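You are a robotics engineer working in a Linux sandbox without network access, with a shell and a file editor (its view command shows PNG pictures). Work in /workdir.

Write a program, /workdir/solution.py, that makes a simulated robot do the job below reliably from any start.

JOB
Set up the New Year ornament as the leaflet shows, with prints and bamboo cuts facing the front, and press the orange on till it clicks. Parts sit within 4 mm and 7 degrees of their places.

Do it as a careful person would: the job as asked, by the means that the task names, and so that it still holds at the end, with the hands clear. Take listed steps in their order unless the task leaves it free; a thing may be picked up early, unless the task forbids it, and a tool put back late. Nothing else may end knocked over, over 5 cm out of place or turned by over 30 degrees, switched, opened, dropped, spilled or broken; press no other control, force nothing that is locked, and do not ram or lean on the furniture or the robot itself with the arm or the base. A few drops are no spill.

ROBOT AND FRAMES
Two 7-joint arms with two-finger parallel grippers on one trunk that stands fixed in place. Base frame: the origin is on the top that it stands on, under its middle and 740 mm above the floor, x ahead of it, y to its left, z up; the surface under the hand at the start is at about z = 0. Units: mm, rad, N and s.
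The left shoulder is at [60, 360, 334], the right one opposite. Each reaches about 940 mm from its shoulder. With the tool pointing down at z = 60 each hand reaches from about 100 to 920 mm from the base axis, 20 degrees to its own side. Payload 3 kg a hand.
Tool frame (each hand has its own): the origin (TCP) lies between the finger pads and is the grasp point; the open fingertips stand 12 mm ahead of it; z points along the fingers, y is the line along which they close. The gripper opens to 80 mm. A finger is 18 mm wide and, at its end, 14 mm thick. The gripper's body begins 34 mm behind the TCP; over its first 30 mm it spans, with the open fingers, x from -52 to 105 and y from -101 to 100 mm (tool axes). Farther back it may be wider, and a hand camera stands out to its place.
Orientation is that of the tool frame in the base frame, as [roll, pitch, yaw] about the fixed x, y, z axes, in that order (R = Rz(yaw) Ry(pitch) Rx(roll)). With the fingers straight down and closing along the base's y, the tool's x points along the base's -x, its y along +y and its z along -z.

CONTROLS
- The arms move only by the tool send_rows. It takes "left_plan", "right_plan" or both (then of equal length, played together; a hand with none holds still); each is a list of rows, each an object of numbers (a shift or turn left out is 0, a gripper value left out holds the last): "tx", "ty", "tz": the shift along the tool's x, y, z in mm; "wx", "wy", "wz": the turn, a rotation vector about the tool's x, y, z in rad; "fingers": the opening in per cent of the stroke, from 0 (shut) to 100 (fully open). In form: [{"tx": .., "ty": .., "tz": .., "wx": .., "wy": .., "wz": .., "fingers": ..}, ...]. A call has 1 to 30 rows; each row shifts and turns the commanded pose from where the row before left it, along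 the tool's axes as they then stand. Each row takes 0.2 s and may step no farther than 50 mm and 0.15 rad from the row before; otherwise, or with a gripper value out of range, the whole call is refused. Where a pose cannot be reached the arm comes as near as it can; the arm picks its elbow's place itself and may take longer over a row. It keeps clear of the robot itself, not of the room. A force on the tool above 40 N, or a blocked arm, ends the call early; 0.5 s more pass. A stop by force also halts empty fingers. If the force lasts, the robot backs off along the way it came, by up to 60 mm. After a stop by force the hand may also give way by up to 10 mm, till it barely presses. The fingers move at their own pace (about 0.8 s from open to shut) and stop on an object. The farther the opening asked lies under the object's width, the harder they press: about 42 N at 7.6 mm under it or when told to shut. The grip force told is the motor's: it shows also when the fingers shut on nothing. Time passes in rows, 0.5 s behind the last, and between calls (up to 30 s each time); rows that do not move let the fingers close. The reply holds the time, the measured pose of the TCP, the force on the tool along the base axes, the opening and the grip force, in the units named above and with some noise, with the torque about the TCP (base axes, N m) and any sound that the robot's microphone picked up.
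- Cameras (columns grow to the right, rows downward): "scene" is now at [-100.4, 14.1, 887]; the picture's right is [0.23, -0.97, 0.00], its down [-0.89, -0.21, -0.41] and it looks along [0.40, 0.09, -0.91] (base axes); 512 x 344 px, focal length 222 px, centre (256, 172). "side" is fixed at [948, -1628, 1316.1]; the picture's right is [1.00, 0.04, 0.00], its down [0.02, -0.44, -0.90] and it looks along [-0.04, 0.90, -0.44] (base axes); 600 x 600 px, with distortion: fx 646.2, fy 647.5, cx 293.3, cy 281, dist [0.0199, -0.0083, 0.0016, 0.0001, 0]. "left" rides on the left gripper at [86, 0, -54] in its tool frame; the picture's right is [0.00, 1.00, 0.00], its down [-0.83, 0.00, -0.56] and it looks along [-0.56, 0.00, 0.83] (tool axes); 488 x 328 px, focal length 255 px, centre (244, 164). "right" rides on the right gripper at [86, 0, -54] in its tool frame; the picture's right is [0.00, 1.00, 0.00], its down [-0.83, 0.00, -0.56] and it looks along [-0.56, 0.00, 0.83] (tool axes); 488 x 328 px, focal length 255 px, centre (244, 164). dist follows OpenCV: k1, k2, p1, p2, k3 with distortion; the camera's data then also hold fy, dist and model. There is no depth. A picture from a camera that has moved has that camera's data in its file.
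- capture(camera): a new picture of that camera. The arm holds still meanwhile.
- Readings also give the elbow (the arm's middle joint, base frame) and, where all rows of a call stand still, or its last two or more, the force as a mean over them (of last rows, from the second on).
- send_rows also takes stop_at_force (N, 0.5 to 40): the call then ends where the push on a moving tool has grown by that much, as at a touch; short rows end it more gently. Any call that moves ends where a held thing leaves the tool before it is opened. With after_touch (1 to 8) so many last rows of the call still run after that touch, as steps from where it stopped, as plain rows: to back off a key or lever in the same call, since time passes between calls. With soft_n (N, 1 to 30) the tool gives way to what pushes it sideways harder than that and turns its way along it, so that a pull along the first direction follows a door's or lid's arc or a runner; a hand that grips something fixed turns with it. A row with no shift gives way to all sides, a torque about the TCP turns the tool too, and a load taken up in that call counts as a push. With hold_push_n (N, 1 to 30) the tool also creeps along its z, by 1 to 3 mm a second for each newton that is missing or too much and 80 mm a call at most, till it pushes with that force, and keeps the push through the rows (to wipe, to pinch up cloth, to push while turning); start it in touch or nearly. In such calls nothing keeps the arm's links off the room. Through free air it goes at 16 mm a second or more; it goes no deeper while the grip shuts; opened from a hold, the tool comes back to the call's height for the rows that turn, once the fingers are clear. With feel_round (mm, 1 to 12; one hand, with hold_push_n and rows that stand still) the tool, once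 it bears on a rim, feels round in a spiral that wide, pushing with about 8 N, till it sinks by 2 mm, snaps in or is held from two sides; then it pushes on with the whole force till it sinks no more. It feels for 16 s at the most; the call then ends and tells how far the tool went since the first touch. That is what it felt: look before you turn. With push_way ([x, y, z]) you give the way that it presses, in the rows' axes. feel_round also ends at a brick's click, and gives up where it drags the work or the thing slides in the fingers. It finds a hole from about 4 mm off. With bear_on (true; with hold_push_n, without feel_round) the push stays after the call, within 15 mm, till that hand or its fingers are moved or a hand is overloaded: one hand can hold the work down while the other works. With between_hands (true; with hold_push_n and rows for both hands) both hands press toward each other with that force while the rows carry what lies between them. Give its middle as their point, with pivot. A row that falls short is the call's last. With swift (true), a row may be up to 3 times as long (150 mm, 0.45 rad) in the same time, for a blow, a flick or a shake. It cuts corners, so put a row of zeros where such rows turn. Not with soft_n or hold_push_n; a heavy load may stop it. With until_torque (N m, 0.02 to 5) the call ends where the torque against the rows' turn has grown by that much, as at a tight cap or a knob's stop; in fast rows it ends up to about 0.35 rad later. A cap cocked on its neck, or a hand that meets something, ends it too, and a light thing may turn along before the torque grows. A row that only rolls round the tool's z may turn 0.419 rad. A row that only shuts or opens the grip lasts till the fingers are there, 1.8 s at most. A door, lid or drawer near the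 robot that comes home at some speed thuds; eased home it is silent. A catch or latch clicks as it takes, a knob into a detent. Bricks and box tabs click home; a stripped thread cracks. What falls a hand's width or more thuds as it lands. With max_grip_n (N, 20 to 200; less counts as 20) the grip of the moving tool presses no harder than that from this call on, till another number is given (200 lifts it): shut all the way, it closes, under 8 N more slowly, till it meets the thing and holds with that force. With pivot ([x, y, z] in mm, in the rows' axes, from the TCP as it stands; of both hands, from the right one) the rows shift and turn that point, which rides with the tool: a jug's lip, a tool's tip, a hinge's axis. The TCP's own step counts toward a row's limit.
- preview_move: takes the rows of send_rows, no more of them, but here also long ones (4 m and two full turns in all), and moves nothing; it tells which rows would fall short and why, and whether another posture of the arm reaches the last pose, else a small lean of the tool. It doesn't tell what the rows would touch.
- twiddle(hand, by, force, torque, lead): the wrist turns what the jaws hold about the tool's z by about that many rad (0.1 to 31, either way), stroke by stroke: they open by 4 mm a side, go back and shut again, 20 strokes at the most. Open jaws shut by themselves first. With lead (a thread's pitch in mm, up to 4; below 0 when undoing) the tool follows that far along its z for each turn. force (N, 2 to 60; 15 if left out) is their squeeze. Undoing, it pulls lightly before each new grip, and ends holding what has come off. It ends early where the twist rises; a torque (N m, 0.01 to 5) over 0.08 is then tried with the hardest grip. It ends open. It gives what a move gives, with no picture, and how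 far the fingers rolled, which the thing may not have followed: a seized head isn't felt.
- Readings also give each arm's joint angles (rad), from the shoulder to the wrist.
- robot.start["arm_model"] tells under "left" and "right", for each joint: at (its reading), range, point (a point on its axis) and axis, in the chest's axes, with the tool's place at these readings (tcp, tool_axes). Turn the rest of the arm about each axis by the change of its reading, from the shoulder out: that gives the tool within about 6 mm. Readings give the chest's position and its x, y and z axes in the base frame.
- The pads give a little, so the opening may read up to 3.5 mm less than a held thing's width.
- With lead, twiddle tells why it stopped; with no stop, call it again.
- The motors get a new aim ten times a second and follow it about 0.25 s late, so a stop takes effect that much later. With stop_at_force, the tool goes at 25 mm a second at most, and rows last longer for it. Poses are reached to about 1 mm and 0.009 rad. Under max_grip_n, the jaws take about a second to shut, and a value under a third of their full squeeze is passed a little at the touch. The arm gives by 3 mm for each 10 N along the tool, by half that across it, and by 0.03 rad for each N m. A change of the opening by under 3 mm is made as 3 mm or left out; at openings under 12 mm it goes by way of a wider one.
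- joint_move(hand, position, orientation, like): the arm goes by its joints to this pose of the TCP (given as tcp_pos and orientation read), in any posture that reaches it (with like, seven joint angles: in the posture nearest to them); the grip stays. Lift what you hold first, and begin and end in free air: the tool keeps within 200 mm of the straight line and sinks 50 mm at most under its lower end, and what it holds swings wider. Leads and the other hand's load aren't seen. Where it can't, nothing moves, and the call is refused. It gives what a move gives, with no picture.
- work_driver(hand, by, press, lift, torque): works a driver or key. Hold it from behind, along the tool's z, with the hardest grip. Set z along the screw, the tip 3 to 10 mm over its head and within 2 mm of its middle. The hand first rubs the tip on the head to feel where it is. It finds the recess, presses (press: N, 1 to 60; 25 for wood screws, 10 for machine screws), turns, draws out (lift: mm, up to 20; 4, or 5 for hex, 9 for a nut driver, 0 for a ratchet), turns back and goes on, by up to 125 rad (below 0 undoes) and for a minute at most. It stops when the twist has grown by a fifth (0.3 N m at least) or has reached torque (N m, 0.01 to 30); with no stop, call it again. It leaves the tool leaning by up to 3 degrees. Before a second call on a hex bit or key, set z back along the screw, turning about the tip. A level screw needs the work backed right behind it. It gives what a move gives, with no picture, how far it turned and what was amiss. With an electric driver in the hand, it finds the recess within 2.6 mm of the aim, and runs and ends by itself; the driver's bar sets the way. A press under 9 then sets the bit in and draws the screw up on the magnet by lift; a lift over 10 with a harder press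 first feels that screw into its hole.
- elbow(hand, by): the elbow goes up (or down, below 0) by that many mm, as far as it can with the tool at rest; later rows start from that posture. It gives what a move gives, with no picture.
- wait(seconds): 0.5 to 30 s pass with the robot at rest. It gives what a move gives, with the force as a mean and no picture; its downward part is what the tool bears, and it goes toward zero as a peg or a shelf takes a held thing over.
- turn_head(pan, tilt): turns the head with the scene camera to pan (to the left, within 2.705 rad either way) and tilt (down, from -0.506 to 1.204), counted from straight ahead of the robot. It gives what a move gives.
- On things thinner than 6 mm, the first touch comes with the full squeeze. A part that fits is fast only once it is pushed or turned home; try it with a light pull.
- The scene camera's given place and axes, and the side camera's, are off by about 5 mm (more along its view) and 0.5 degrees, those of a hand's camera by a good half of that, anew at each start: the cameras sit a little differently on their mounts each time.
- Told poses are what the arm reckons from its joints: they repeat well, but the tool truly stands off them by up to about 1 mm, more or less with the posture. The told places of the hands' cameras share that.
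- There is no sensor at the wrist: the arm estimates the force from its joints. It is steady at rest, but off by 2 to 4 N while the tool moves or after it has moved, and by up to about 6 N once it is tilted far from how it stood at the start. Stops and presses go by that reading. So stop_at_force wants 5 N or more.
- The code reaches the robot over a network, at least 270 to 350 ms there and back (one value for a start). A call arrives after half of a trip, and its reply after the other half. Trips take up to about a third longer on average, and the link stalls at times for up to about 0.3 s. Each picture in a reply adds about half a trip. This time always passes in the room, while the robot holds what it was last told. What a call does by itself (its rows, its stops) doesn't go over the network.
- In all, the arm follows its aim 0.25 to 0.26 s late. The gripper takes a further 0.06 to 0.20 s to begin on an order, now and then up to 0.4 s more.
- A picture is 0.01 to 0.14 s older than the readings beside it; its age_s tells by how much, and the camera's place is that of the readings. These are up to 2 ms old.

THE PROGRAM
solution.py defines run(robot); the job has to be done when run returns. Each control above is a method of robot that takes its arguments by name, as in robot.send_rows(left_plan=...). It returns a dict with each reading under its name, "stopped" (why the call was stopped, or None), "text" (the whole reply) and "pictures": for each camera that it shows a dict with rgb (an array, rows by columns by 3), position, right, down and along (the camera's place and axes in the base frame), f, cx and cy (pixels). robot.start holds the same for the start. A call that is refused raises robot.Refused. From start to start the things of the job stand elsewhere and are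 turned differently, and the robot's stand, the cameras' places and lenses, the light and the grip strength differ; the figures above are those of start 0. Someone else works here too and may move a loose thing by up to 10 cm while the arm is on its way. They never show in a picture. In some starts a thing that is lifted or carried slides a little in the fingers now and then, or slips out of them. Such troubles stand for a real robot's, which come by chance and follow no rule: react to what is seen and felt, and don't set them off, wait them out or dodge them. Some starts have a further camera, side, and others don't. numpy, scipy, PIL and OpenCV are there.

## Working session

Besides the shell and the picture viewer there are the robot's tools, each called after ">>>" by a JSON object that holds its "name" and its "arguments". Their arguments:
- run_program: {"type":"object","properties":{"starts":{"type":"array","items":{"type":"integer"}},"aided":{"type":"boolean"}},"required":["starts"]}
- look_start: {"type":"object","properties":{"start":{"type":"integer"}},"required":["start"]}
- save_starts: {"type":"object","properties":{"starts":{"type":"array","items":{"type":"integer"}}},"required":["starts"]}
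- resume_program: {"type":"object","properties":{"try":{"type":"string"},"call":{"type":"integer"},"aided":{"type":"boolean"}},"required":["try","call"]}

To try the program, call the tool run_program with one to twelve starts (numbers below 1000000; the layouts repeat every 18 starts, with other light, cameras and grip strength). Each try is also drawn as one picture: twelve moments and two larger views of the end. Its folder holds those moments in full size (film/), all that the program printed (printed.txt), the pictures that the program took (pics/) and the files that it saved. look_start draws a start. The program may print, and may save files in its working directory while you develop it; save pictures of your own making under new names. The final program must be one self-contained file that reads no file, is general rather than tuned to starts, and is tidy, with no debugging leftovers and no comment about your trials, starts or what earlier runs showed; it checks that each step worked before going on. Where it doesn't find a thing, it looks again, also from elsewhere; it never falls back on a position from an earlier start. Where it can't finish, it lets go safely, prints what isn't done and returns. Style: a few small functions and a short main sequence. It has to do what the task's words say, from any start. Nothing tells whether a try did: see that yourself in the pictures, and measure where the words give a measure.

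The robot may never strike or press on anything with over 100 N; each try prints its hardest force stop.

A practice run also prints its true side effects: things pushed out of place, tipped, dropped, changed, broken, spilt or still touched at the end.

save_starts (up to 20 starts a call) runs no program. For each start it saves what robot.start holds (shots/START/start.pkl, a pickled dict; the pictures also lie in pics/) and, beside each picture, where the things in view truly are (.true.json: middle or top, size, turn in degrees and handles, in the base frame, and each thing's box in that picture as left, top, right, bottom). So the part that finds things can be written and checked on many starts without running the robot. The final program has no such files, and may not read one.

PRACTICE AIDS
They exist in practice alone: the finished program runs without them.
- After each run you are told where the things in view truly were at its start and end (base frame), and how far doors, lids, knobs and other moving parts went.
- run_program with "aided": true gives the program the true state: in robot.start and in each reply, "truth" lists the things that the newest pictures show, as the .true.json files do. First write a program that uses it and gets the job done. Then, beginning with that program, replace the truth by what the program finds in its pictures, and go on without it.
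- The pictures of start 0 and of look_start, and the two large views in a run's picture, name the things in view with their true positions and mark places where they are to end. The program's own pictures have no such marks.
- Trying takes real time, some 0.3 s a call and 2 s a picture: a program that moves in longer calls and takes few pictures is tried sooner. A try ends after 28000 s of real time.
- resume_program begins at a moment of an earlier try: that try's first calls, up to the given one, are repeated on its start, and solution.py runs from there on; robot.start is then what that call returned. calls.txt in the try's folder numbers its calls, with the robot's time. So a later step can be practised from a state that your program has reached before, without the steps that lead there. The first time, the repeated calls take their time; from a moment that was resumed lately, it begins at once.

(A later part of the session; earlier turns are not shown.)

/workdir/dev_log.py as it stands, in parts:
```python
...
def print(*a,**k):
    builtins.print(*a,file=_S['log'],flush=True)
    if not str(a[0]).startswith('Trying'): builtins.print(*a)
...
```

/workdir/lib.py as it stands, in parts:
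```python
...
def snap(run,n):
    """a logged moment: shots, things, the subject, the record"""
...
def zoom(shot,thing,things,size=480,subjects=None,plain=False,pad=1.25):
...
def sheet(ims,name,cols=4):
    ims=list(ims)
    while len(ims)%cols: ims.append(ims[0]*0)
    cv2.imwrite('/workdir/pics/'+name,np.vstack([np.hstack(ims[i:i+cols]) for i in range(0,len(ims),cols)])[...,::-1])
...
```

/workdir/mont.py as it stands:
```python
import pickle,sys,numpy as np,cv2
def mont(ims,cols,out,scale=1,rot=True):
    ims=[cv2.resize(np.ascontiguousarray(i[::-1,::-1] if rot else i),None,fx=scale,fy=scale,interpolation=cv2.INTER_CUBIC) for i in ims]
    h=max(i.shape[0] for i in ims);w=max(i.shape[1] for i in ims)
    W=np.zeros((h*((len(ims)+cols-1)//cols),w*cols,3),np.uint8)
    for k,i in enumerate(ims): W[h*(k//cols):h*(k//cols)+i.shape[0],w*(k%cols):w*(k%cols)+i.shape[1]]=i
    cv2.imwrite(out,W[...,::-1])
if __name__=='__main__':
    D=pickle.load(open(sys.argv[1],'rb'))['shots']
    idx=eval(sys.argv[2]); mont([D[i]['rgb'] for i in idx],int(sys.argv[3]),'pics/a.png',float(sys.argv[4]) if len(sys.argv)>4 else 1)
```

```bash
cd /workdir && grep -n -i "small mochi\|TROUBLE" runs/027_start104/log.txt | head -60; cat runs/027_start104/printed.txt | tail -20
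```

```text
23:  1 c122 t494 survey small mochi [247.7 211.9   0. ] 10 
111: 55 c367 t991 small mochi take merit 1.10 r0.72/72 miss   
112: 56 c370 t994 small mochi take merit 1.15 r0.74/107 miss   
113: 57 c373 t997 small mochi take merit 1.06 r0.62/150 miss   
114: 58 c374 t999 small mochi gripped right 44.9 of 46.0 pitch 20 cost 10  miss   
116: 59 c380 t1013 small mochi watch merit 0.80 r0.33/172 miss [  4.8 100.8   5.2   0. ]  slip [-0.  0.  0.  0.  0.  0.]
118: 60 c390 t1040 small mochi watch merit 0.61 r0.46/167 l0.13/54 miss [ 1.9 22.  12.9  0. ]  slip [-8.3 -0.9  4.1  1.5 12.6 -9.7]
120: 61 c394 t1048 small mochi watch merit 0.34 r0.25/112 l0.32/50 miss [ 1.1 28.   0.2  0. ]  slip [-8.2 -0.9  4.1  1.5 12.7 -9.7]
122: 62 c398 t1062 small mochi watch merit 0.36 r0.36/14 l0.37/49 miss [ 2.8 13.3  1.4  0. ]  slip [-10.4  -0.9   3.2   1.5  12.7  -9.7]
124: 63 c402 t1070 small mochi watch merit 0.20 r0.00/0 l0.26/50 miss [ 0.5 12.4  0.2  0. ]  slip [-10.3  -0.9   3.2   1.5  12.7  -9.7]
125: 64 c404 t1077 small mochi inserted False [1.5 1.1 0.5]  miss   
127: 65 c407 t1081 small mochi watch merit 0.38 r0.00/0 l0.52/46 miss [ 3.5 -3.4  1.4  0. ]  slip [-15.1  -0.9   6.7   1.3  14.   -9.6]
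129: 66 c412 t1091 small mochi watch merit 0.27 r0.00/0 l0.40/47 miss [ 1.1 10.   3.8  0. ]  slip [-15.4  -0.9   9.2   1.7  10.   -9.7]
131: 67 c416 t1100 small mochi watch merit 0.28 r0.08/77 l0.49/53 miss [ 2.6 19.4  2.6  0. ]  slip [-18.2  -0.9   1.7   1.5  12.4  -9.6]
133: 68 c420 t1113 small mochi watch merit 0.32 r0.00/0 l0.38/47 miss [ 0.5 12.2  0.8  0. ]  slip [-18.2  -0.9   1.6   1.5  12.4  -9.6]
134: 69 c422 t1125 small mochi inserted False [1.3 0.3 1.8]  miss   
136: 70 c425 t1133 small mochi watch merit 0.27 r0.00/0 l0.36/33 miss [0.4 9.6 0.9 0. ]  slip [-17.2  -0.9  -6.8   1.5  11.6  -9.6]
138: 71 c430 t1150 small mochi watch merit 0.15 r0.00/0 l0.16/32 miss [ 0.6 12.7  0.1  0. ]  slip [-17.2  -0.9  -6.8   1.5  11.6  -9.6]
139: 72 c432 t1165 small mochi inserted False [ 1.4 -0.9  2.2]  miss   
141: 73 c435 t1175 small mochi watch merit 0.14 r0.00/4 l0.17/29 miss [ 1.2 -0.   0.2  0. ]  slip [-17.3  -0.9  -6.8   1.5  11.6  -9.6]
143: 74 c441 t1190 small mochi verify merit -0.17 r0.09/82 l0.04/74 miss [1.3 0.  1.1 0. ]  
144:        TROUBLE the small mochi is not where it was c441
145:Trying again, as the small mochi is not where it was.
148:        find small mochi 1.17 [  -0.7    0.4    0.6  332.3 -112.5   81.5] 
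149:        examine small mochi 0.89 [  -0.7    0.4    0.5  335.9 -112.1   78.5] 
150: 75 c500 t1284 small mochi found again  miss   
151: 76 c506 t1295 small mochi take merit 0.74 l0.73/44 miss   
152: 77 c509 t1299 small mochi take merit 0.48 l0.63/91 miss   
153: 78 c512 t1303 small mochi take merit 0.31 l0.54/134 miss   
155: 79 c513 t1309 small mochi gripped left 0.0 of 46.0 pitch 60 cost 18  miss   
156:        TROUBLE the small mochi is not where it was c514
157:Trying again, as the small mochi is not where it was.
158:        find small mochi 0.74 [  -0.6    0.6    0.5  324.  -104.8   93.6] 
159:        examine small mochi 0.59 [  0.8  -0.5  -0.2 318.2 -90.3  95. ] 
160:        find small mochi 0.56 [   0.2   -0.6    0.8   11.1 -266.7   12. ] 
162:        examine small mochi -0.32 [   0.5    0.2    0.9  -22.9 -303.7  -11. ] 
163:        find small mochi 0.50 [   0.     0.     1.    58.7 -433.2   -0. ] 
164:        examine small mochi -0.06 [   0.7   -0.1    0.7    6.9 -427.7   -4.2] 
165:        find small mochi 0.58 [   0.     0.     1.    58.9 -289.5    0. ] 
166:        examine small mochi 0.57 [  -0.    -0.     1.   -20.3 -300.8   -0. ] 
167:        find small mochi 0.58 [   0.     0.     1.    58.9 -289.5    0. ] 
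168:        examine small mochi 0.56 [   0.    -0.     1.   -18.9 -300.     0. ] 
169:        find small mochi 0.79 [ -0.   -0.    1.   69.  429.6   0. ] 
170:        examine small mochi -0.28 [  0.2   0.1   1.   13.8 425.5 -10.7] 
171:        find small mochi 1.14 [  -0.7    0.2    0.7  336.3 -139.8   92.6] 
172:        examine small mochi 1.17 [  -0.7    0.2    0.7  335.6 -102.1   74.8] 
173: 80 c659 t1669 small mochi found again  miss   
174: 81 c670 t1687 small mochi take merit 0.60 l0.54/28 miss   
175: 82 c673 t1691 small mochi take merit 0.41 l0.56/89 miss   
176: 83 c676 t1694 small mochi take merit -0.23 l0.47/32 miss   
177:        TROUBLE the small mochi is not where it was c676
178:Trying again, as the small mochi is not where it was.
179:        find small mochi 1.20 [  -0.7    0.3    0.7  335.6 -101.7   75. ] 
180:        examine small mochi 1.15 [  -0.7    0.3    0.7  335.8 -101.2   75. ] 
181: 84 c692 t1741 small mochi found again  miss   
182: 85 c697 t1752 small mochi take merit 0.49 l0.46/39 miss   
183: 86 c700 t1756 small mochi take merit 0.27 l0.60/77 miss   
184:        TROUBLE the small mochi is not where it was c700
185:Trying again, as the small mochi is not where it was.
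186:        find small mochi 1.09 [  -0.7    0.3    0.7  336.4 -102.7   78.4] 
Not done, as no hand has room for the small mochi: small mochi, orange, tub, tub, bamboo, bamboo, barrel, plaque
```

```bash
cd /workdir && sed -n 108,144p runs/027_start104/log.txt; cat dev_log.py; cat t78.py; cat pv.py
```

```text
 53 c353 t959 fan watch merit 0.78 r0.76/176 l0.69/131 miss [ 0.1 -0.4  0.2  0.2]  slip [-1.8  0.   0.4  0.   2.  -0.1]
        guesses [123.  50.  56.] 
 54 c359 t974 fan verify merit 1.23 r0.77/224 l0.79/159 miss [ 0.3 -0.5  0.9  0.2]  
 55 c367 t991 small mochi take merit 1.10 r0.72/72 miss   
 56 c370 t994 small mochi take merit 1.15 r0.74/107 miss   
 57 c373 t997 small mochi take merit 1.06 r0.62/150 miss   
 58 c374 t999 small mochi gripped right 44.9 of 46.0 pitch 20 cost 10  miss   
        guesses [66. 67. 80. 71. 80.] 
 59 c380 t1013 small mochi watch merit 0.80 r0.33/172 miss [  4.8 100.8   5.2   0. ]  slip [-0.  0.  0.  0.  0.  0.]
        guesses [47. 53. 52. 53. 58.] 
 60 c390 t1040 small mochi watch merit 0.61 r0.46/167 l0.13/54 miss [ 1.9 22.  12.9  0. ]  slip [-8.3 -0.9  4.1  1.5 12.6 -9.7]
        guesses [34. 37. 36. 36. 35.] 
 61 c394 t1048 small mochi watch merit 0.34 r0.25/112 l0.32/50 miss [ 1.1 28.   0.2  0. ]  slip [-8.2 -0.9  4.1  1.5 12.7 -9.7]
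        guesses [20. 36. 31. 26. 26.] 
 62 c398 t1062 small mochi watch merit 0.36 r0.36/14 l0.37/49 miss [ 2.8 13.3  1.4  0. ]  slip [-10.4  -0.9   3.2   1.5  12.7  -9.7]
        guesses [20. 26. 24. 20. 16.] 
 63 c402 t1070 small mochi watch merit 0.20 r0.00/0 l0.26/50 miss [ 0.5 12.4  0.2  0. ]  slip [-10.3  -0.9   3.2   1.5  12.7  -9.7]
 64 c404 t1077 small mochi inserted False [1.5 1.1 0.5]  miss   
        guesses [14. 27. 20. 25. 37.] 
 65 c407 t1081 small mochi watch merit 0.38 r0.00/0 l0.52/46 miss [ 3.5 -3.4  1.4  0. ]  slip [-15.1  -0.9   6.7   1.3  14.   -9.6]
        guesses [13. 26. 19. 27. 18.] 
 66 c412 t1091 small mochi watch merit 0.27 r0.00/0 l0.40/47 miss [ 1.1 10.   3.8  0. ]  slip [-15.4  -0.9   9.2   1.7  10.   -9.7]
        guesses [-1.  4. 28. 24. 28.] 
 67 c416 t1100 small mochi watch merit 0.28 r0.08/77 l0.49/53 miss [ 2.6 19.4  2.6  0. ]  slip [-18.2  -0.9   1.7   1.5  12.4  -9.6]
        guesses [32. 38. 31. 40. 29.] 
 68 c420 t1113 small mochi watch merit 0.32 r0.00/0 l0.38/47 miss [ 0.5 12.2  0.8  0. ]  slip [-18.2  -0.9   1.6   1.5  12.4  -9.6]
 69 c422 t1125 small mochi inserted False [1.3 0.3 1.8]  miss   
        guesses [11. 19. 26. 20. 23.] 
 70 c425 t1133 small mochi watch merit 0.27 r0.00/0 l0.36/33 miss [0.4 9.6 0.9 0. ]  slip [-17.2  -0.9  -6.8   1.5  11.6  -9.6]
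        guesses [15. 10. 18. 19. 22.] 
 71 c430 t1150 small mochi watch merit 0.15 r0.00/0 l0.16/32 miss [ 0.6 12.7  0.1  0. ]  slip [-17.2  -0.9  -6.8   1.5  11.6  -9.6]
 72 c432 t1165 small mochi inserted False [ 1.4 -0.9  2.2]  miss   
        guesses [11.  2. 13. 13. 21.] 
 73 c435 t1175 small mochi watch merit 0.14 r0.00/4 l0.17/29 miss [ 1.2 -0.   0.2  0. ]  slip [-17.3  -0.9  -6.8   1.5  11.6  -9.6]
        guesses [-17.] 
 74 c441 t1190 small mochi verify merit -0.17 r0.09/82 l0.04/74 miss [1.3 0.  1.1 0. ]  
        TROUBLE the small mochi is not where it was c441
import pickle,time,traceback
np.set_printoptions(precision=1,suppress=True,linewidth=200)
_NAMES={'lacquer board':'board','offering stand foot':'foot','offering tray':'tray','straw tub':'tub','bamboo bundle':'bamboo','sake barrel':'barrel','gold screen':'screen','red fan':'fan','greeting plaque':'plaque','toy orange':'orange','ornament holder':'holder'}
_S=dict(truth=[],n=0,t0=time.time(),log=open('log.txt','w'),shots=0)
def _p(*a): builtins.print(*a,file=_S['log'],flush=True)
import builtins
def print(*a,**k):
    builtins.print(*a,file=_S['log'],flush=True)
    if not str(a[0]).startswith('Trying'): builtins.print(*a)
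def _truth_err(thing):
    T=thing.world(); c=apply(T,thing.shape.middle)
    u=[u for u in _S['truth'] if _NAMES.get(u['name'],u['name'])==thing.name]
    if not u: return ''
    u=min(u,key=lambda u:norm(u['centre']-c)); p=thing.kind.period or 1e-3
    return 'err %s yaw %.0f tilt %.0f/%s'%(c-u['centre'],(yaw_of(T)/DEG-u['yaw']+p/2)%p-p/2,np.arccos(min(T[2,2],1))/DEG,u['tilt'])
def LOG(what,cell,t,shots,seat=None):
    if shots is None: return _p('       ',what,'c%d'%_S.get('calls',0) if 'TROUBLE' in what else '')
    _S['n']+=1; n=_S['n']; head='%3d c%d t%.0f'%(n,_S.get('calls',0),time.time()-_S['t0'])
    if t is None:
        for t in cell.things: _p(head,what,t.name,t.world()[:3,3],'%.0f'%(yaw_of(t.world())/DEG),_truth_err(t))
        return
    m=''
    if shots:
        m='merit %.2f '%seen(cell,shots,t)+' '.join('%s%.2f/%d'%(s.arm.side[0],*support([s],[t],cell.things)) for s in shots)
        state=dict(what=what,thing=cell.things.index(t),base=cell.things.index(seat.base) if seat else None,things=[(x.name,x.world()) for x in cell.things],truth=_S['truth'],
                   shots=[dict(side=s.arm.side,jpg=cv2.imencode('.png',s.raw)[1],f=s.f,centre=s.centre,stance=s.stance.T,tool=s.tool,mount=s.arm.mount.T,gain=s.arm.gain,balls=s.balls,table=s.table,width=s.width,load=s.arm.load is t) for s in shots])
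        pickle.dump(state,open('s%03d.pkl'%n,'wb'))
    arm=[a for a in cell.arms if a.load is t]
    _p(head,t.name,what,m,'miss',seat.miss() if seat else '',_truth_err(t) if shots else '','slip %s'%(twist(t.T@inv(_S.get('held',t.T)))*[1,1,1,57,57,57]) if arm and shots else '')
    if arm and 'held' not in _S: _S['held']=t.T
    if 'gripped' in what: _S.pop('held',0)
_run,_init,_call=run,Shot.__init__,Cell.call
def _keep(self,arm,picture,*a):
    _init(self,arm,picture,*a); self.raw=picture['rgb']; self.tool=arm.tool; self.width=arm.width
Shot.__init__=_keep
def _logged(self,control,**k):
    h=len(self.heard)
    try: r=_call(self,control,**k)
    except NoWay as e:
        if control=='joint_move':
            arm=self.arms[k['hand']=='right']
            _p('    REFUSED',arm.side,'from',np.round(arm.q,2).tolist(),'to',np.round(k['like'],2).tolist(),'other',np.round(self.other(arm).q,2).tolist(),'room',self.room(arm,np.array(k['like'])),'load',arm.load and arm.load.name,str(e)[-60:])
        raise
    finally: _S['calls']=_S.get('calls',0)+1
    if r: _p('    stopped:',control,r[:20],r[26:34],r[41:90])
    if self.heard[h:]: _p('    heard:',self.heard[h:])
    return r
Cell.call=_logged
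def run(robot):
    cap=robot.capture
    def capture(**k):
        r=cap(**k); _S['calls']=_S.get('calls',0)+1
        for t in r.get('truth') or []:
            same=[u for u in _S['truth'] if u['name']==t['name']]
            if len(same)>=(2 if t['name'] in('straw tub','bamboo bundle') else 1) or any(norm(np.subtract(u['centre'],t['centre']))<15 for u in same):
                seen_now=[x['centre'] for x in r['truth'] if x is not t]
                same=[u for u in same if u['centre'] not in seen_now] or same
                _S['truth'].remove(min(same,key=lambda u:norm(np.subtract(u['centre'],t['centre']))))
            _S['truth']=_S['truth']+[t]
        return r
    robot.capture=capture
    try: _run(robot)
    except Exception:
        _p(traceback.format_exc()); print(traceback.format_exc()[-400:])
from lib import *
ims=[]
for n in (124,129,134,139,144,149,154,159):
    shots,things,thing,D=snap('027_start96',n); s=shots[0]; H=inv(thing.T)@s.rec['tool']
    print(n,'tcp',s.rec['tool'][:3,3],'z',s.rec['tool'][:3,2],'y',s.rec['tool'][:3,1],'in part',H[:3,3],'poles z',apply(thing.T,np.array([[x,y,56] for x,y,_ in POLES]))[:,2],'poles in tool',apply(inv(H),np.array([[x,y,56] for x,y,_ in POLES]))[:,1:].round(1).tolist())
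    ims.append(zoom(s,thing,things,size=400,pad=1.0))
sheet(ims,'a.png',4)
"""pv.py run from to [cols scale]: the program's pictures between two picture numbers, as pics/a.png"""
import sys,glob,cv2,numpy as np
from mont import mont
run,a,b=sys.argv[1],int(sys.argv[2]),int(sys.argv[3]); ims=[]
for f in sorted(glob.glob(f'runs/{run}/pics/*.png'),key=lambda f:int(f.split('/')[-1].split('_')[0])):
    n=int(f.split('/')[-1].split('_')[0])
    if a<=n<=b:
        im=np.ascontiguousarray(cv2.imread(f)[::-1,::-1,::-1]); cv2.putText(im,f.split('/')[-1][:-4],(4,20),0,0.7,(255,0,255),2); ims.append(im)
mont(ims,int(sys.argv[4]) if len(sys.argv)>4 else 4,'pics/a.png',float(sys.argv[5]) if len(sys.argv)>5 else 0.8,rot=False)
```

```bash
cd /workdir && cat lib.py; cat t80.py; cat src/d_vision.py
```

```text
"""offline helpers: rebuilds a Cell and Shots from a survey.pkl"""
import pickle,glob,time,sys,numpy as np,cv2
src=''.join(open(f).read()+'\n' for f in sorted(glob.glob('/workdir/src/*.py')))
import os
open('/workdir/_joined%d.tmp'%os.getpid(),'w').write(src); os.replace('/workdir/_joined%d.tmp'%os.getpid(),'/workdir/_joined.py')
from _joined import *
import _joined as S
S.LOG=lambda *a:None
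from mont import mont
np.set_printoptions(precision=2,suppress=True,linewidth=170)
KINDS={'lacquer board':BOARD,'offering stand foot':FOOT,'offering tray':TRAY,'large mochi':LARGE,'small mochi':SMALL,'straw tub':TUB,'bamboo bundle':BAMBOO,'sake barrel':BARREL,'gold screen':SCREEN,'red fan':FAN,'greeting plaque':PLAQUE,'toy orange':FRUIT,'leaflet':LEAFLET,'ornament holder':HOLDER}
class Fake:
    def __init__(s,start): s.start=start
def true_things(truth):
    return [Thing(KINDS[t['name']],flat(*t['centre'][:2],t['foot_top_z'][0],t['yaw']*DEG)) for t in truth if t['name'] in KINDS]
def load(path):
    D=pickle.load(open(path,'rb')); cell=Cell(Fake(D['start'])); shots=[]
    for r in D['raw']:
        arm=cell.arms[r['side']=='right']; arm.stance=Node(r['tool']); s=Shot(arm,r['pic'],r['balls'],cell.table); s.raw=r['pic']['rgb']; shots.append(s)
    learn_table(cell,shots[:8])
    for s in shots[8:]: s.balance(); s.table=cell.table
    return cell,shots,D
def draw(shot,things,allthings=None,k=2,img=None):
    im=cv2.resize(np.clip(shot.image if img is None else img,0,255).astype(np.uint8),None,fx=k,fy=k,interpolation=cv2.INTER_CUBIC)
    for t in things:
        p,w,st=shot.outline(t,allthings or things)
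        if len(p):
            for u in (shot.project(t,p,w)[1]+.5)*k: im[int(u[1]),int(u[0])]=(0,255,255)
    return im
SURVEYS=sorted(glob.glob('/workdir/runs/*/survey.pkl'))
def posed(path):
    """a survey with mounts and things fitted from the truth"""
    cell,shots,D=load(path); things=true_things(D['truth']); board=[t for t in things if t.kind is BOARD][0]; n=D['n']
    loose={board:leeway(3,2,.1,.01),**{a.mount:leeway(4,.6) for a in cell.arms}}
    fit(shots[n:],[board],things,loose,(8,6,4,3,2,1.5))
    loose.update({s.stance:leeway(.3,.05) for s in shots}); loose.update({t:leeway(.4,.4,.01,.01) for t in things if t is not board})
    fit(shots,things,things,loose,(4,2,1.5))
    return cell,shots,D,things
BYNAME={k.name:k for k in (BOARD,HOLDER,LEAFLET,FOOT,SCREEN,TRAY,LARGE,FAN,SMALL,FRUIT,TUB,BAMBOO,BARREL,PLAQUE)}
class FakeArm: pass
def snap(run,n):
    """a logged moment: shots, things, the subject, the record"""
    D=pickle.load(open(glob.glob(f'/workdir/runs/{run}')[0]+'/s%03d.pkl'%n,'rb')); shots=[]
    for r in D['shots']:
        a=FakeArm(); a.side=r['side']; a.stance=Node(r['stance']); a.mount=Node(r['mount']); a.gain=r['gain']
        rgb=cv2.imdecode(r['jpg'],1)
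        s=Shot(a,dict(rgb=rgb,f=r['f'],cx=r['centre'][0]+.5,cy=r['centre'][1]+.5),r['balls'],r['table']); s.balance(); s.raw=rgb; s.rec=r; shots.append(s)
    things=[Thing(BYNAME[name],T) for name,T in D['things']]
    return shots,things,things[D['thing']],D
def zoom(shot,thing,things,size=480,subjects=None,plain=False,pad=1.25):
    c=apply(shot.view(thing),thing.shape.middle); u=shot.pixels(c); r=max(min(thing.shape.radius*pad/max(c[2],50)*shot.f,200),20); k=size/2/r
    M=np.array([[k,0,size/2-k*u[0]],[0,k,size/2-k*u[1]]]); im=cv2.warpAffine(np.clip(shot.image,0,255).astype(np.uint8),M,(size,size),flags=cv2.INTER_CUBIC)
    if not plain:
        for t in subjects or [thing]:
            p,w,st=shot.outline(t,things)
            if len(p):
                for v,s in zip(shot.project(t,p,w)[1]*k+M[:,2],st): cv2.circle(im,(int(v[0]),int(v[1])),1,(0,255,255) if norm(s)>45 else (255,0,255),-1)
    return im
def sheet(ims,name,cols=4):
    ims=list(ims)
    while len(ims)%cols: ims.append(ims[0]*0)
    cv2.imwrite('/workdir/pics/'+name,np.vstack([np.hstack(ims[i:i+cols]) for i in range(0,len(ims),cols)])[...,::-1])
import json
LAY=pickle.load(open('/workdir/layouts.pkl','rb'))
def load_pics(run,count=10):
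    """the first pictures of a run as shots"""
    n=int(run.split('start')[1].split('_')[0]); cell=Cell(Fake(pickle.load(open(f'/workdir/shots/{n if n<57 else n%18}/start.pkl','rb')))); shots=[]
    for f in [f for f in sorted(glob.glob(run+'/pics/*.json')) if ('left' in f or 'right' in f) and '/000_' not in f and 'true' not in f][:count]:
        c=json.load(open(f)); arm=cell.arms['right' in f]; C=frame(Rotation.from_matrix(np.transpose([c[k] for k in('right','down','along')])).as_matrix(),c['position'])
        tool=C@inv(arm.mount.T); arm.stance=Node(tool); o=cell.other(arm)
        sp=np.vstack([carried(tool,HAND_BODY),finger_balls(tool,80.),o.rough_balls(PARKED),balls(60,[[0,0,20],[0,0,90]])]+[balls(80,np.linspace(a.points[0]*[1,1,0],a.points[0],5)) for a in cell.arms])
        c['rgb']=cv2.imread(f[:-4]+'png')[...,::-1].copy(); shots.append(Shot(arm,c,sp,cell.table))
    learn_table(cell,shots[:10])
    for s in shots[10:]: s.balance(); s.table=cell.table
    return cell,shots,LAY[n%18]
def kind_named(name): return BYNAME[name]
from lib import *
class C: pass
def cell_of(things):
    c=C(); c.things=things; c.board=[t for t in things if t.kind is BOARD][0]; return c
def test(run,n,turns=(-12,-8,0,8,12),f=None):
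    out=[]
    for d in turns:
        shots,things,thing,D=snap(run,n); cell=cell_of(things); thing.attach(things[D['base']]); y0=yaw_of(thing.T)
        thing.T=thing.T@flat(yaw=d*DEG); m=(f or S.measure)(cell,shots,thing); out.append(yaw_of(thing.T)/DEG)
    return np.array(out),m,len(shots)
if __name__=='__main__':
  for f in sorted(glob.glob('runs/02[56]*/log.txt')):
    ns=[int(l.split()[0]) for l in open(f) if 'barrel verify' in l]
    if ns: print(f[5:16],*test(f.split('/')[1],ns[-1]),flush=True)
# ---------------------------------------------------------------- pictures

def tint(rgb):
    """Brightness and two hues, in units of their usual scatter."""
    r, g, b = np.moveaxis(np.log(np.maximum(np.float32(rgb), 0) + 14), -1, 0)
    hues = 4 * np.arcsinh(7.5 * (r - g) - 0.67), 3.5 * np.arcsinh(5.3 * b - 2.65 * (r + g) + 1.33)
    return np.stack([1.6 * (r + g + b), *hues], -1)


def agreement(a, b):
    """Log likelihood that two tints are of one colour."""
    return np.maximum(-dot(a - b, a - b) / 2, -4)


class Shot:
    """A picture from a hand's camera, with the robot's balls as they then stood and the table's edges."""

    def __init__(self, arm, picture, robot_balls, table):
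        self.arm, self.stance, self.balls, self.table = arm, arm.stance, robot_balls, table
        self.f, self.centre = picture['f'], np.array([picture['cx'], picture['cy']]) - 0.5
        self.image = cv2.GaussianBlur(picture['rgb'].astype(np.float32), (0, 0), 0.5)
        self.size = np.array(self.image.shape[1::-1])

    def balance(self):
        """Scales the colours so that the table looks the same in every camera and light."""
        self.image /= self.arm.gain
        self.tint = tint(self.image)

    def exposed(self, colours):
        """Colours as this camera can show them."""
        return np.minimum(colours, 253 / self.arm.gain)

    def pad_colour(self):
        """The colour of the open fingers' pads, which stay dark where the table is overexposed."""
        pads = grid((7, 9, 11), (-49, -47, -45, 45, 47, 49), (3, 5, 7))
        u, v = self.pixels(apply(inv(self.arm.mount.T), pads)).astype(int).T
        return np.median(self.image[v, u], 0)

    def camera(self):
        return self.stance.T @ self.arm.mount.T

    def view(self, thing):
        return inv(self.camera()) @ thing.world()

    def pixels(self, points):
        return points[..., :2] / np.maximum(points[..., 2:], 1) * self.f + self.centre

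    def rays(self, pixels):
        return np.c_[(pixels - self.centre) / self.f, np.ones(len(pixels))]

    def within(self, pixels):
        return ((pixels > 3) & (pixels < self.size - 4)).all(-1)

    def trace(self, rays, things):
        """Depth and colour of what each ray meets; NaN where the colour is not known."""
        camera, along = self.camera(), unit(rays)
        depth = -camera[2, 3] / np.minimum(rays @ camera[2, :3], -1e-3)
        spot = apply(camera, rays * depth[:, None])
        colour = np.where(on_table(self.table, spot)[:, None], TABLE, np.nan)
        for thing in things:
            view, shape = self.view(thing), thing.shape
            near = np.flatnonzero(norm(np.cross(along, apply(view, shape.middle))) < shape.radius)
            if len(near):
                faces = apply(view, shape.faces.reshape(-1, 3)).reshape(-1, 3, 3)
                front = np.flatnonzero(dot(shape.normals @ view[:3, :3].T, faces[:, 0]) < -1e-3)
                which, nearness = cast(faces[front], rays[near])
                hit = nearness * depth[near] > 1
                met = front[which[hit]]
                depth[near[hit]] = 1 / nearness[hit]
                colour[near[hit]] = shape.lit(met, shape.normals[met] @ thing.world()[2, :3])
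        spheres = carried(inv(camera), self.balls)
        spheres = spheres[(norm(spheres[:, :3]) > spheres[:, 3] + 30) & (spheres[:, 2] > 0)].astype(np.float32)
        ahead = along.astype(np.float32) @ spheres[:, :3].T
        inside = (spheres[:, 3] + 1.5) ** 2 - dot(spheres[:, :3], spheres[:, :3]) + ahead ** 2
        robot = np.where((inside > 0) & (ahead > 0), ahead - np.sqrt(abs(inside)), np.inf).min(1) * along[:, 2]
        colour[robot < depth] = np.nan
        return np.minimum(depth, robot), colour

    def outline(self, thing, things):
        """Points on the edges that a thing should show, their directions, and the colour steps across them."""
        view, shape = self.view(thing), thing.shape
        ends = apply(view, shape.ends.reshape(-1, 3)).reshape(-1, 2, 3)
        facing = dot(shape.sides @ view[:3, :3].T, ends.mean(1)[:, None]) < 0
        edges = np.flatnonzero(facing.any(1) & shape.marked | (facing[:, 0] != facing[:, 1]))
        lengths = norm(ends[edges, 1] - ends[edges, 0]) / np.maximum(ends[edges, :, 2].mean(1), 80) * self.f
        run, step = np.r_[0, np.cumsum(lengths)], max(2, lengths.sum() / 1200)
        marks = np.arange(step / 2, run[-1], step)
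        k = np.searchsorted(run, marks) - 1
        first, way = shape.ends[edges[k], 0], np.diff(shape.ends[edges[k]], axis=1)[:, 0]
        points, way = first + way * ((marks - run[k]) / lengths[k])[:, None], unit(way)
        seen, pixels, normals = self.project(thing, points, way)
        keep = self.within(pixels) & (seen[:, 2] > 25)
        points, way, seen, pixels, normals = (a[keep] for a in (points, way, seen, pixels, normals))
        depth, colour = self.trace(self.rays(np.vstack([pixels + k * normals for k in (0, -0.7, 0.7)])), things)
        keep, (_, before, after) = np.split(depth, 3)[0] > seen[:, 2] - 0.6, np.split(self.exposed(colour), 3)
        return points[keep], way[keep], (after - before)[keep]

    def project(self, thing, points, way):
        """Edge points in the camera's frame, their pixels, and the edges' normals in the picture."""
        view = self.view(thing)
        seen, pixels = apply(view, points), self.pixels(apply(view, points))
        return seen, pixels, unit(self.pixels(apply(view, points + 0.1 * way)) - pixels) @ [[0, -1], [1, 0]]

    def seek(self, pixels, normals, steps, reach, lenience=0.45):
        """How far along each normal the picture has an edge, and how clearly (0 to 1).

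        An edge with other colours than expected, as beside a shadow, counts by the share `lenience`."""
        s, rows = np.arange(-np.ceil(reach) - 1, np.ceil(reach) + 1.1, 0.5), np.arange(len(pixels))
        line, side = pixels[:, None] + normals[:, None] * s[:, None], (normals @ [[0, 1], [-1, 0]])[:, None]
        profile = sum(cv2.remap(self.image, np.float32(line + k * side), None, cv2.INTER_CUBIC) for k in (-1, 0, 1)) / 3
        slope, s = profile[:, 2:] - profile[:, :-2], s[2:-2]
        expected = np.maximum(dot(slope, unit(steps)[:, None]), lenience * norm(slope))
        answer = np.where(norm(steps)[:, None] > 45, expected, norm(slope))
        left, middle, right = answer[:, :-2], answer[:, 1:-1], answer[:, 2:]
        peaks = np.where((middle >= left) & (middle > right), middle, 0) * np.exp(-(s / reach) ** 2 / 2)
        best = peaks.argmax(1)
        a, b, c, strength = left[rows, best], middle[rows, best], right[rows, best], peaks[rows, best]
        offset = s[best] + np.clip((a - c) / np.minimum(a - 2 * b + c, -1e-6), -1, 1) / 4
        return offset, np.clip(strength / 25, 0, 1) * (strength > 4)

    def edge_match(self, thing, things, poses):
        """For each pose near the thing's present one, how well its edges would lie on those in the picture."""
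        points, way, steps = (a[::2] for a in self.outline(thing, things))
        if not len(points):
            return np.zeros(len(poses))
        normals, soft = self.project(thing, points, way)[2], cv2.GaussianBlur(self.image, (0, 0), 1.2)
        pixels = self.pixels(apply(inv(self.camera()) @ poses, points))
        before, after = (cv2.remap(soft, np.float32(pixels + k * normals), None, cv2.INTER_LINEAR) for k in (-1.5, 1.5))
        answer = np.where(norm(steps) > 45, dot(after - before, unit(steps)), norm(after - before) / 2)
        return (np.clip(answer, 0, 25) * self.within(pixels)).sum(1) / (len(points) + 40)

    def bare_table(self):
        """The points of the table's plane that nothing of the robot hides, and their colours."""
        pixels = grid(*(range(8, n - 8, 6) for n in self.size))
        depth, colour = self.trace(self.rays(pixels), [])
        free = ~np.isnan(colour[:, 0])
        u, v = pixels[free].astype(int).T
        return apply(self.camera(), self.rays(pixels[free]) * depth[free, None]), cv2.blur(self.image, (7, 7))[v, u]

    def set_backdrop(self, things):
        """Notes for each pixel how near the known things are, and how well they explain its colour."""
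        columns, rows = self.size // 4
        depth, colour = self.trace(self.rays(grid(range(rows), range(columns))[:, ::-1] * 4 + 1.5), things)
        self.depth, colour = (cv2.resize(np.float32(a).reshape(rows, columns, -1), tuple(self.size.tolist()),
                                         interpolation=cv2.INTER_NEAREST) for a in (depth, colour))
        fits = [agreement(self.tint, tint(self.exposed(colour * k))) - abs(k - 1) for k in (1.15, 1, 0.8, 0.62)]
        self.explained = np.nan_to_num(np.max(fits, 0), nan=-0.5)

    def strangeness(self, points):
        """How badly the backdrop explains the pixels around the points (0 to 4); NaN where they are out of view."""
        seen = apply(inv(self.camera()), points)
        pixels = self.pixels(seen)
        u, v = np.clip(pixels, 0, self.size - 1).astype(int).T
        in_view = self.within(pixels) & (seen[:, 2] > 25) & (seen[:, 2] < self.depth[v, u] + 6)
        return np.where(in_view, -cv2.blur(self.explained, (9, 9))[v, u], np.nan)

    def likeness(self, kind, poses, dots):
        """For each pose, how much better the thing explains the colours than the backdrop, and its area in view."""
        shape, views = kind.shape, np.float32(inv(self.camera()) @ poses)
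        score, area = np.zeros((2, len(poses)))
        middle = apply(views, shape.middle)
        which = np.flatnonzero((abs(middle[:, :2]) < middle[:, 2:] * self.size / 2 / self.f + shape.radius).all(1))
        normals = shape.normals[shape.dot_faces[:dots]]
        tints = tint(self.exposed(shape.lit(shape.dot_faces[:dots], np.linspace(-1, 1, 21)[:, None])))
        for part in np.array_split(which, len(which) * dots // 200000 + 1):
            eyes, points = inv(views[part])[:, :3, 3], apply(views[part], np.float32(shape.dots[:dots]))
            pixels, depth = self.pixels(points), np.maximum(points[..., 2], 60)
            u, v = np.moveaxis(np.clip(pixels + 0.5, 0, self.size - 1).astype(int), -1, 0)
            shown = shape.shown[((eyes - shape.middle) @ shape.SIDES.T).argmax(1), :dots] & self.within(pixels)
            shown &= (depth > 60) & (depth < self.depth[v, u] + 6)
            facing = np.maximum(eyes @ normals.T - dot(normals, shape.dots[:dots]), 0)
            facing *= facing > 0.2 * depth  # a glancing view shows reflections
            weight = shown * facing * shape.area / dots * self.f ** 2 / (depth * depth * depth)
            expected = tints[(poses[part, 2, :3] @ normals.T * 10 + 10.5).astype(int), np.arange(dots)]
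            gain = agreement(self.tint[v, u], expected) - self.explained[v, u]
            score[part], area[part] = (weight * gain).sum(1), weight.sum(1)
        return score, area


def on_table(table, points):
    return (points[:, :2] @ table[:, :2].T + table[:, 2] < 0).all(1)


def leeway(shift, turn, lift=None, tilt=None):
    """How far a fit may move a node (one sigma, in mm and degrees), along and about its own axes."""
    lift, tilt = lift or shift, tilt or turn
    return np.array([shift, shift, lift, tilt * DEG, tilt * DEG, turn * DEG])


def fit(shots, subjects, things, loose, reaches=(4, 3, 2, 1.5, 1.5)):
    """Adjusts the loose nodes (node: leeway) till the subjects' edges lie on those in the pictures."""
    nodes, outlines = list(loose), {}
    before, sigma = [inv(node.T) for node in nodes], np.concatenate(list(loose.values()))
    for turn, reach in enumerate(reaches):
        slopes, offsets, weights = [np.zeros((0, len(sigma)))], [[]], [[]]
        for shot, thing in itertools.product(shots, subjects):
            if turn == 0 or reaches[turn - 1] > 3:
                outlines[shot, thing] = shot.outline(thing, things)
            points, way, steps = outlines[shot, thing]
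            if not len(points):
                continue
            seen, pixels, normals = shot.project(thing, points, way)
            offset, weight = shot.seek(pixels, normals, steps, reach)
            pull = np.c_[normals, -dot(normals, seen[:, :2]) / seen[:, 2]] * shot.f / seen[:, 2:]
            slope = np.zeros((len(points), len(nodes), 6))
            for sign, chain in ((1, thing.chain()), (-1, (shot.stance, shot.arm.mount))):
                T = inv(shot.camera())
                for node in chain:
                    T = T @ node.T
                    if node in loose:
                        levers = np.cross(seen - T[:3, 3], pull)
                        slope[:, nodes.index(node)] += sign * np.c_[pull @ T[:3, :3], levers @ T[:3, :3]]
            slopes.append(slope.reshape(len(points), -1))
            offsets.append(offset)
            weights.append(weight * 80 / (80 + weight.sum()))  # a mesh's flaws are common to all its points
        J, offset, weight = map(np.concatenate, (slopes, offsets, weights))
        moved, change = np.concatenate([twist(T @ node.T) for T, node in zip(before, nodes)]), np.zeros(len(sigma))
        for scale in reach / np.array([1.5, 2, 3, 4, 4]):
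            W = J.T * weight / (1 + ((offset - J @ change) / scale) ** 2)
            change = np.linalg.solve(W @ J + np.diag(sigma ** -2), W @ offset - moved / sigma ** 2)
        for node, step in zip(nodes, change.reshape(-1, 2, 3)):
            node.T = node.T @ pose(*step)


def support(shots, subjects, things):
    """The share of the subjects' strong edges that the pictures show within a pixel, and their number."""
    found = expected = 0
    for shot, thing in itertools.product(shots, subjects):
        points, way, steps = shot.outline(thing, things)
        strong = norm(steps) > 45
        if strong.any():
            _, pixels, normals = shot.project(thing, points[strong], way[strong])
            offset, weight = shot.seek(pixels, normals, steps[strong], 1.5, lenience=0)
            found, expected = found + ((abs(offset) < 1) & (weight > 0.2)).sum(), expected + strong.sum()
    return found / max(expected, 1), expected
```

```bash
cd /workdir && export OMP_NUM_THREADS=1 OPENBLAS_NUM_THREADS=1 && cat > t90.py <<'E'
from lib import *
run=sys.argv[1]; ims=[]
for n in map(int,sys.argv[2].split(',')):
    shots,things,thing,D=snap(run,n)
    for s in shots:
        print(n,s.arm.side,s.arm.gain,s.rec['width'])
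        ims+= [zoom(s,thing,things,size=360,pad=float(sys.argv[3]) if len(sys.argv)>3 else 1.8,plain=p) for p in (True,False)]
sheet(ims,'a.png',4)
E
python t90.py 027_start104 57,59,60,61
```

```text
57 right [1.07 1.05 1.  ] 68.2
59 right [1.07 1.05 1.  ] 44.9
60 right [1.07 1.05 1.  ] 44.9
60 left [0.98 1.   0.98] 64.8
61 right [1.07 1.05 1.  ] 44.9
61 left [0.98 1.   0.98] 64.8
```

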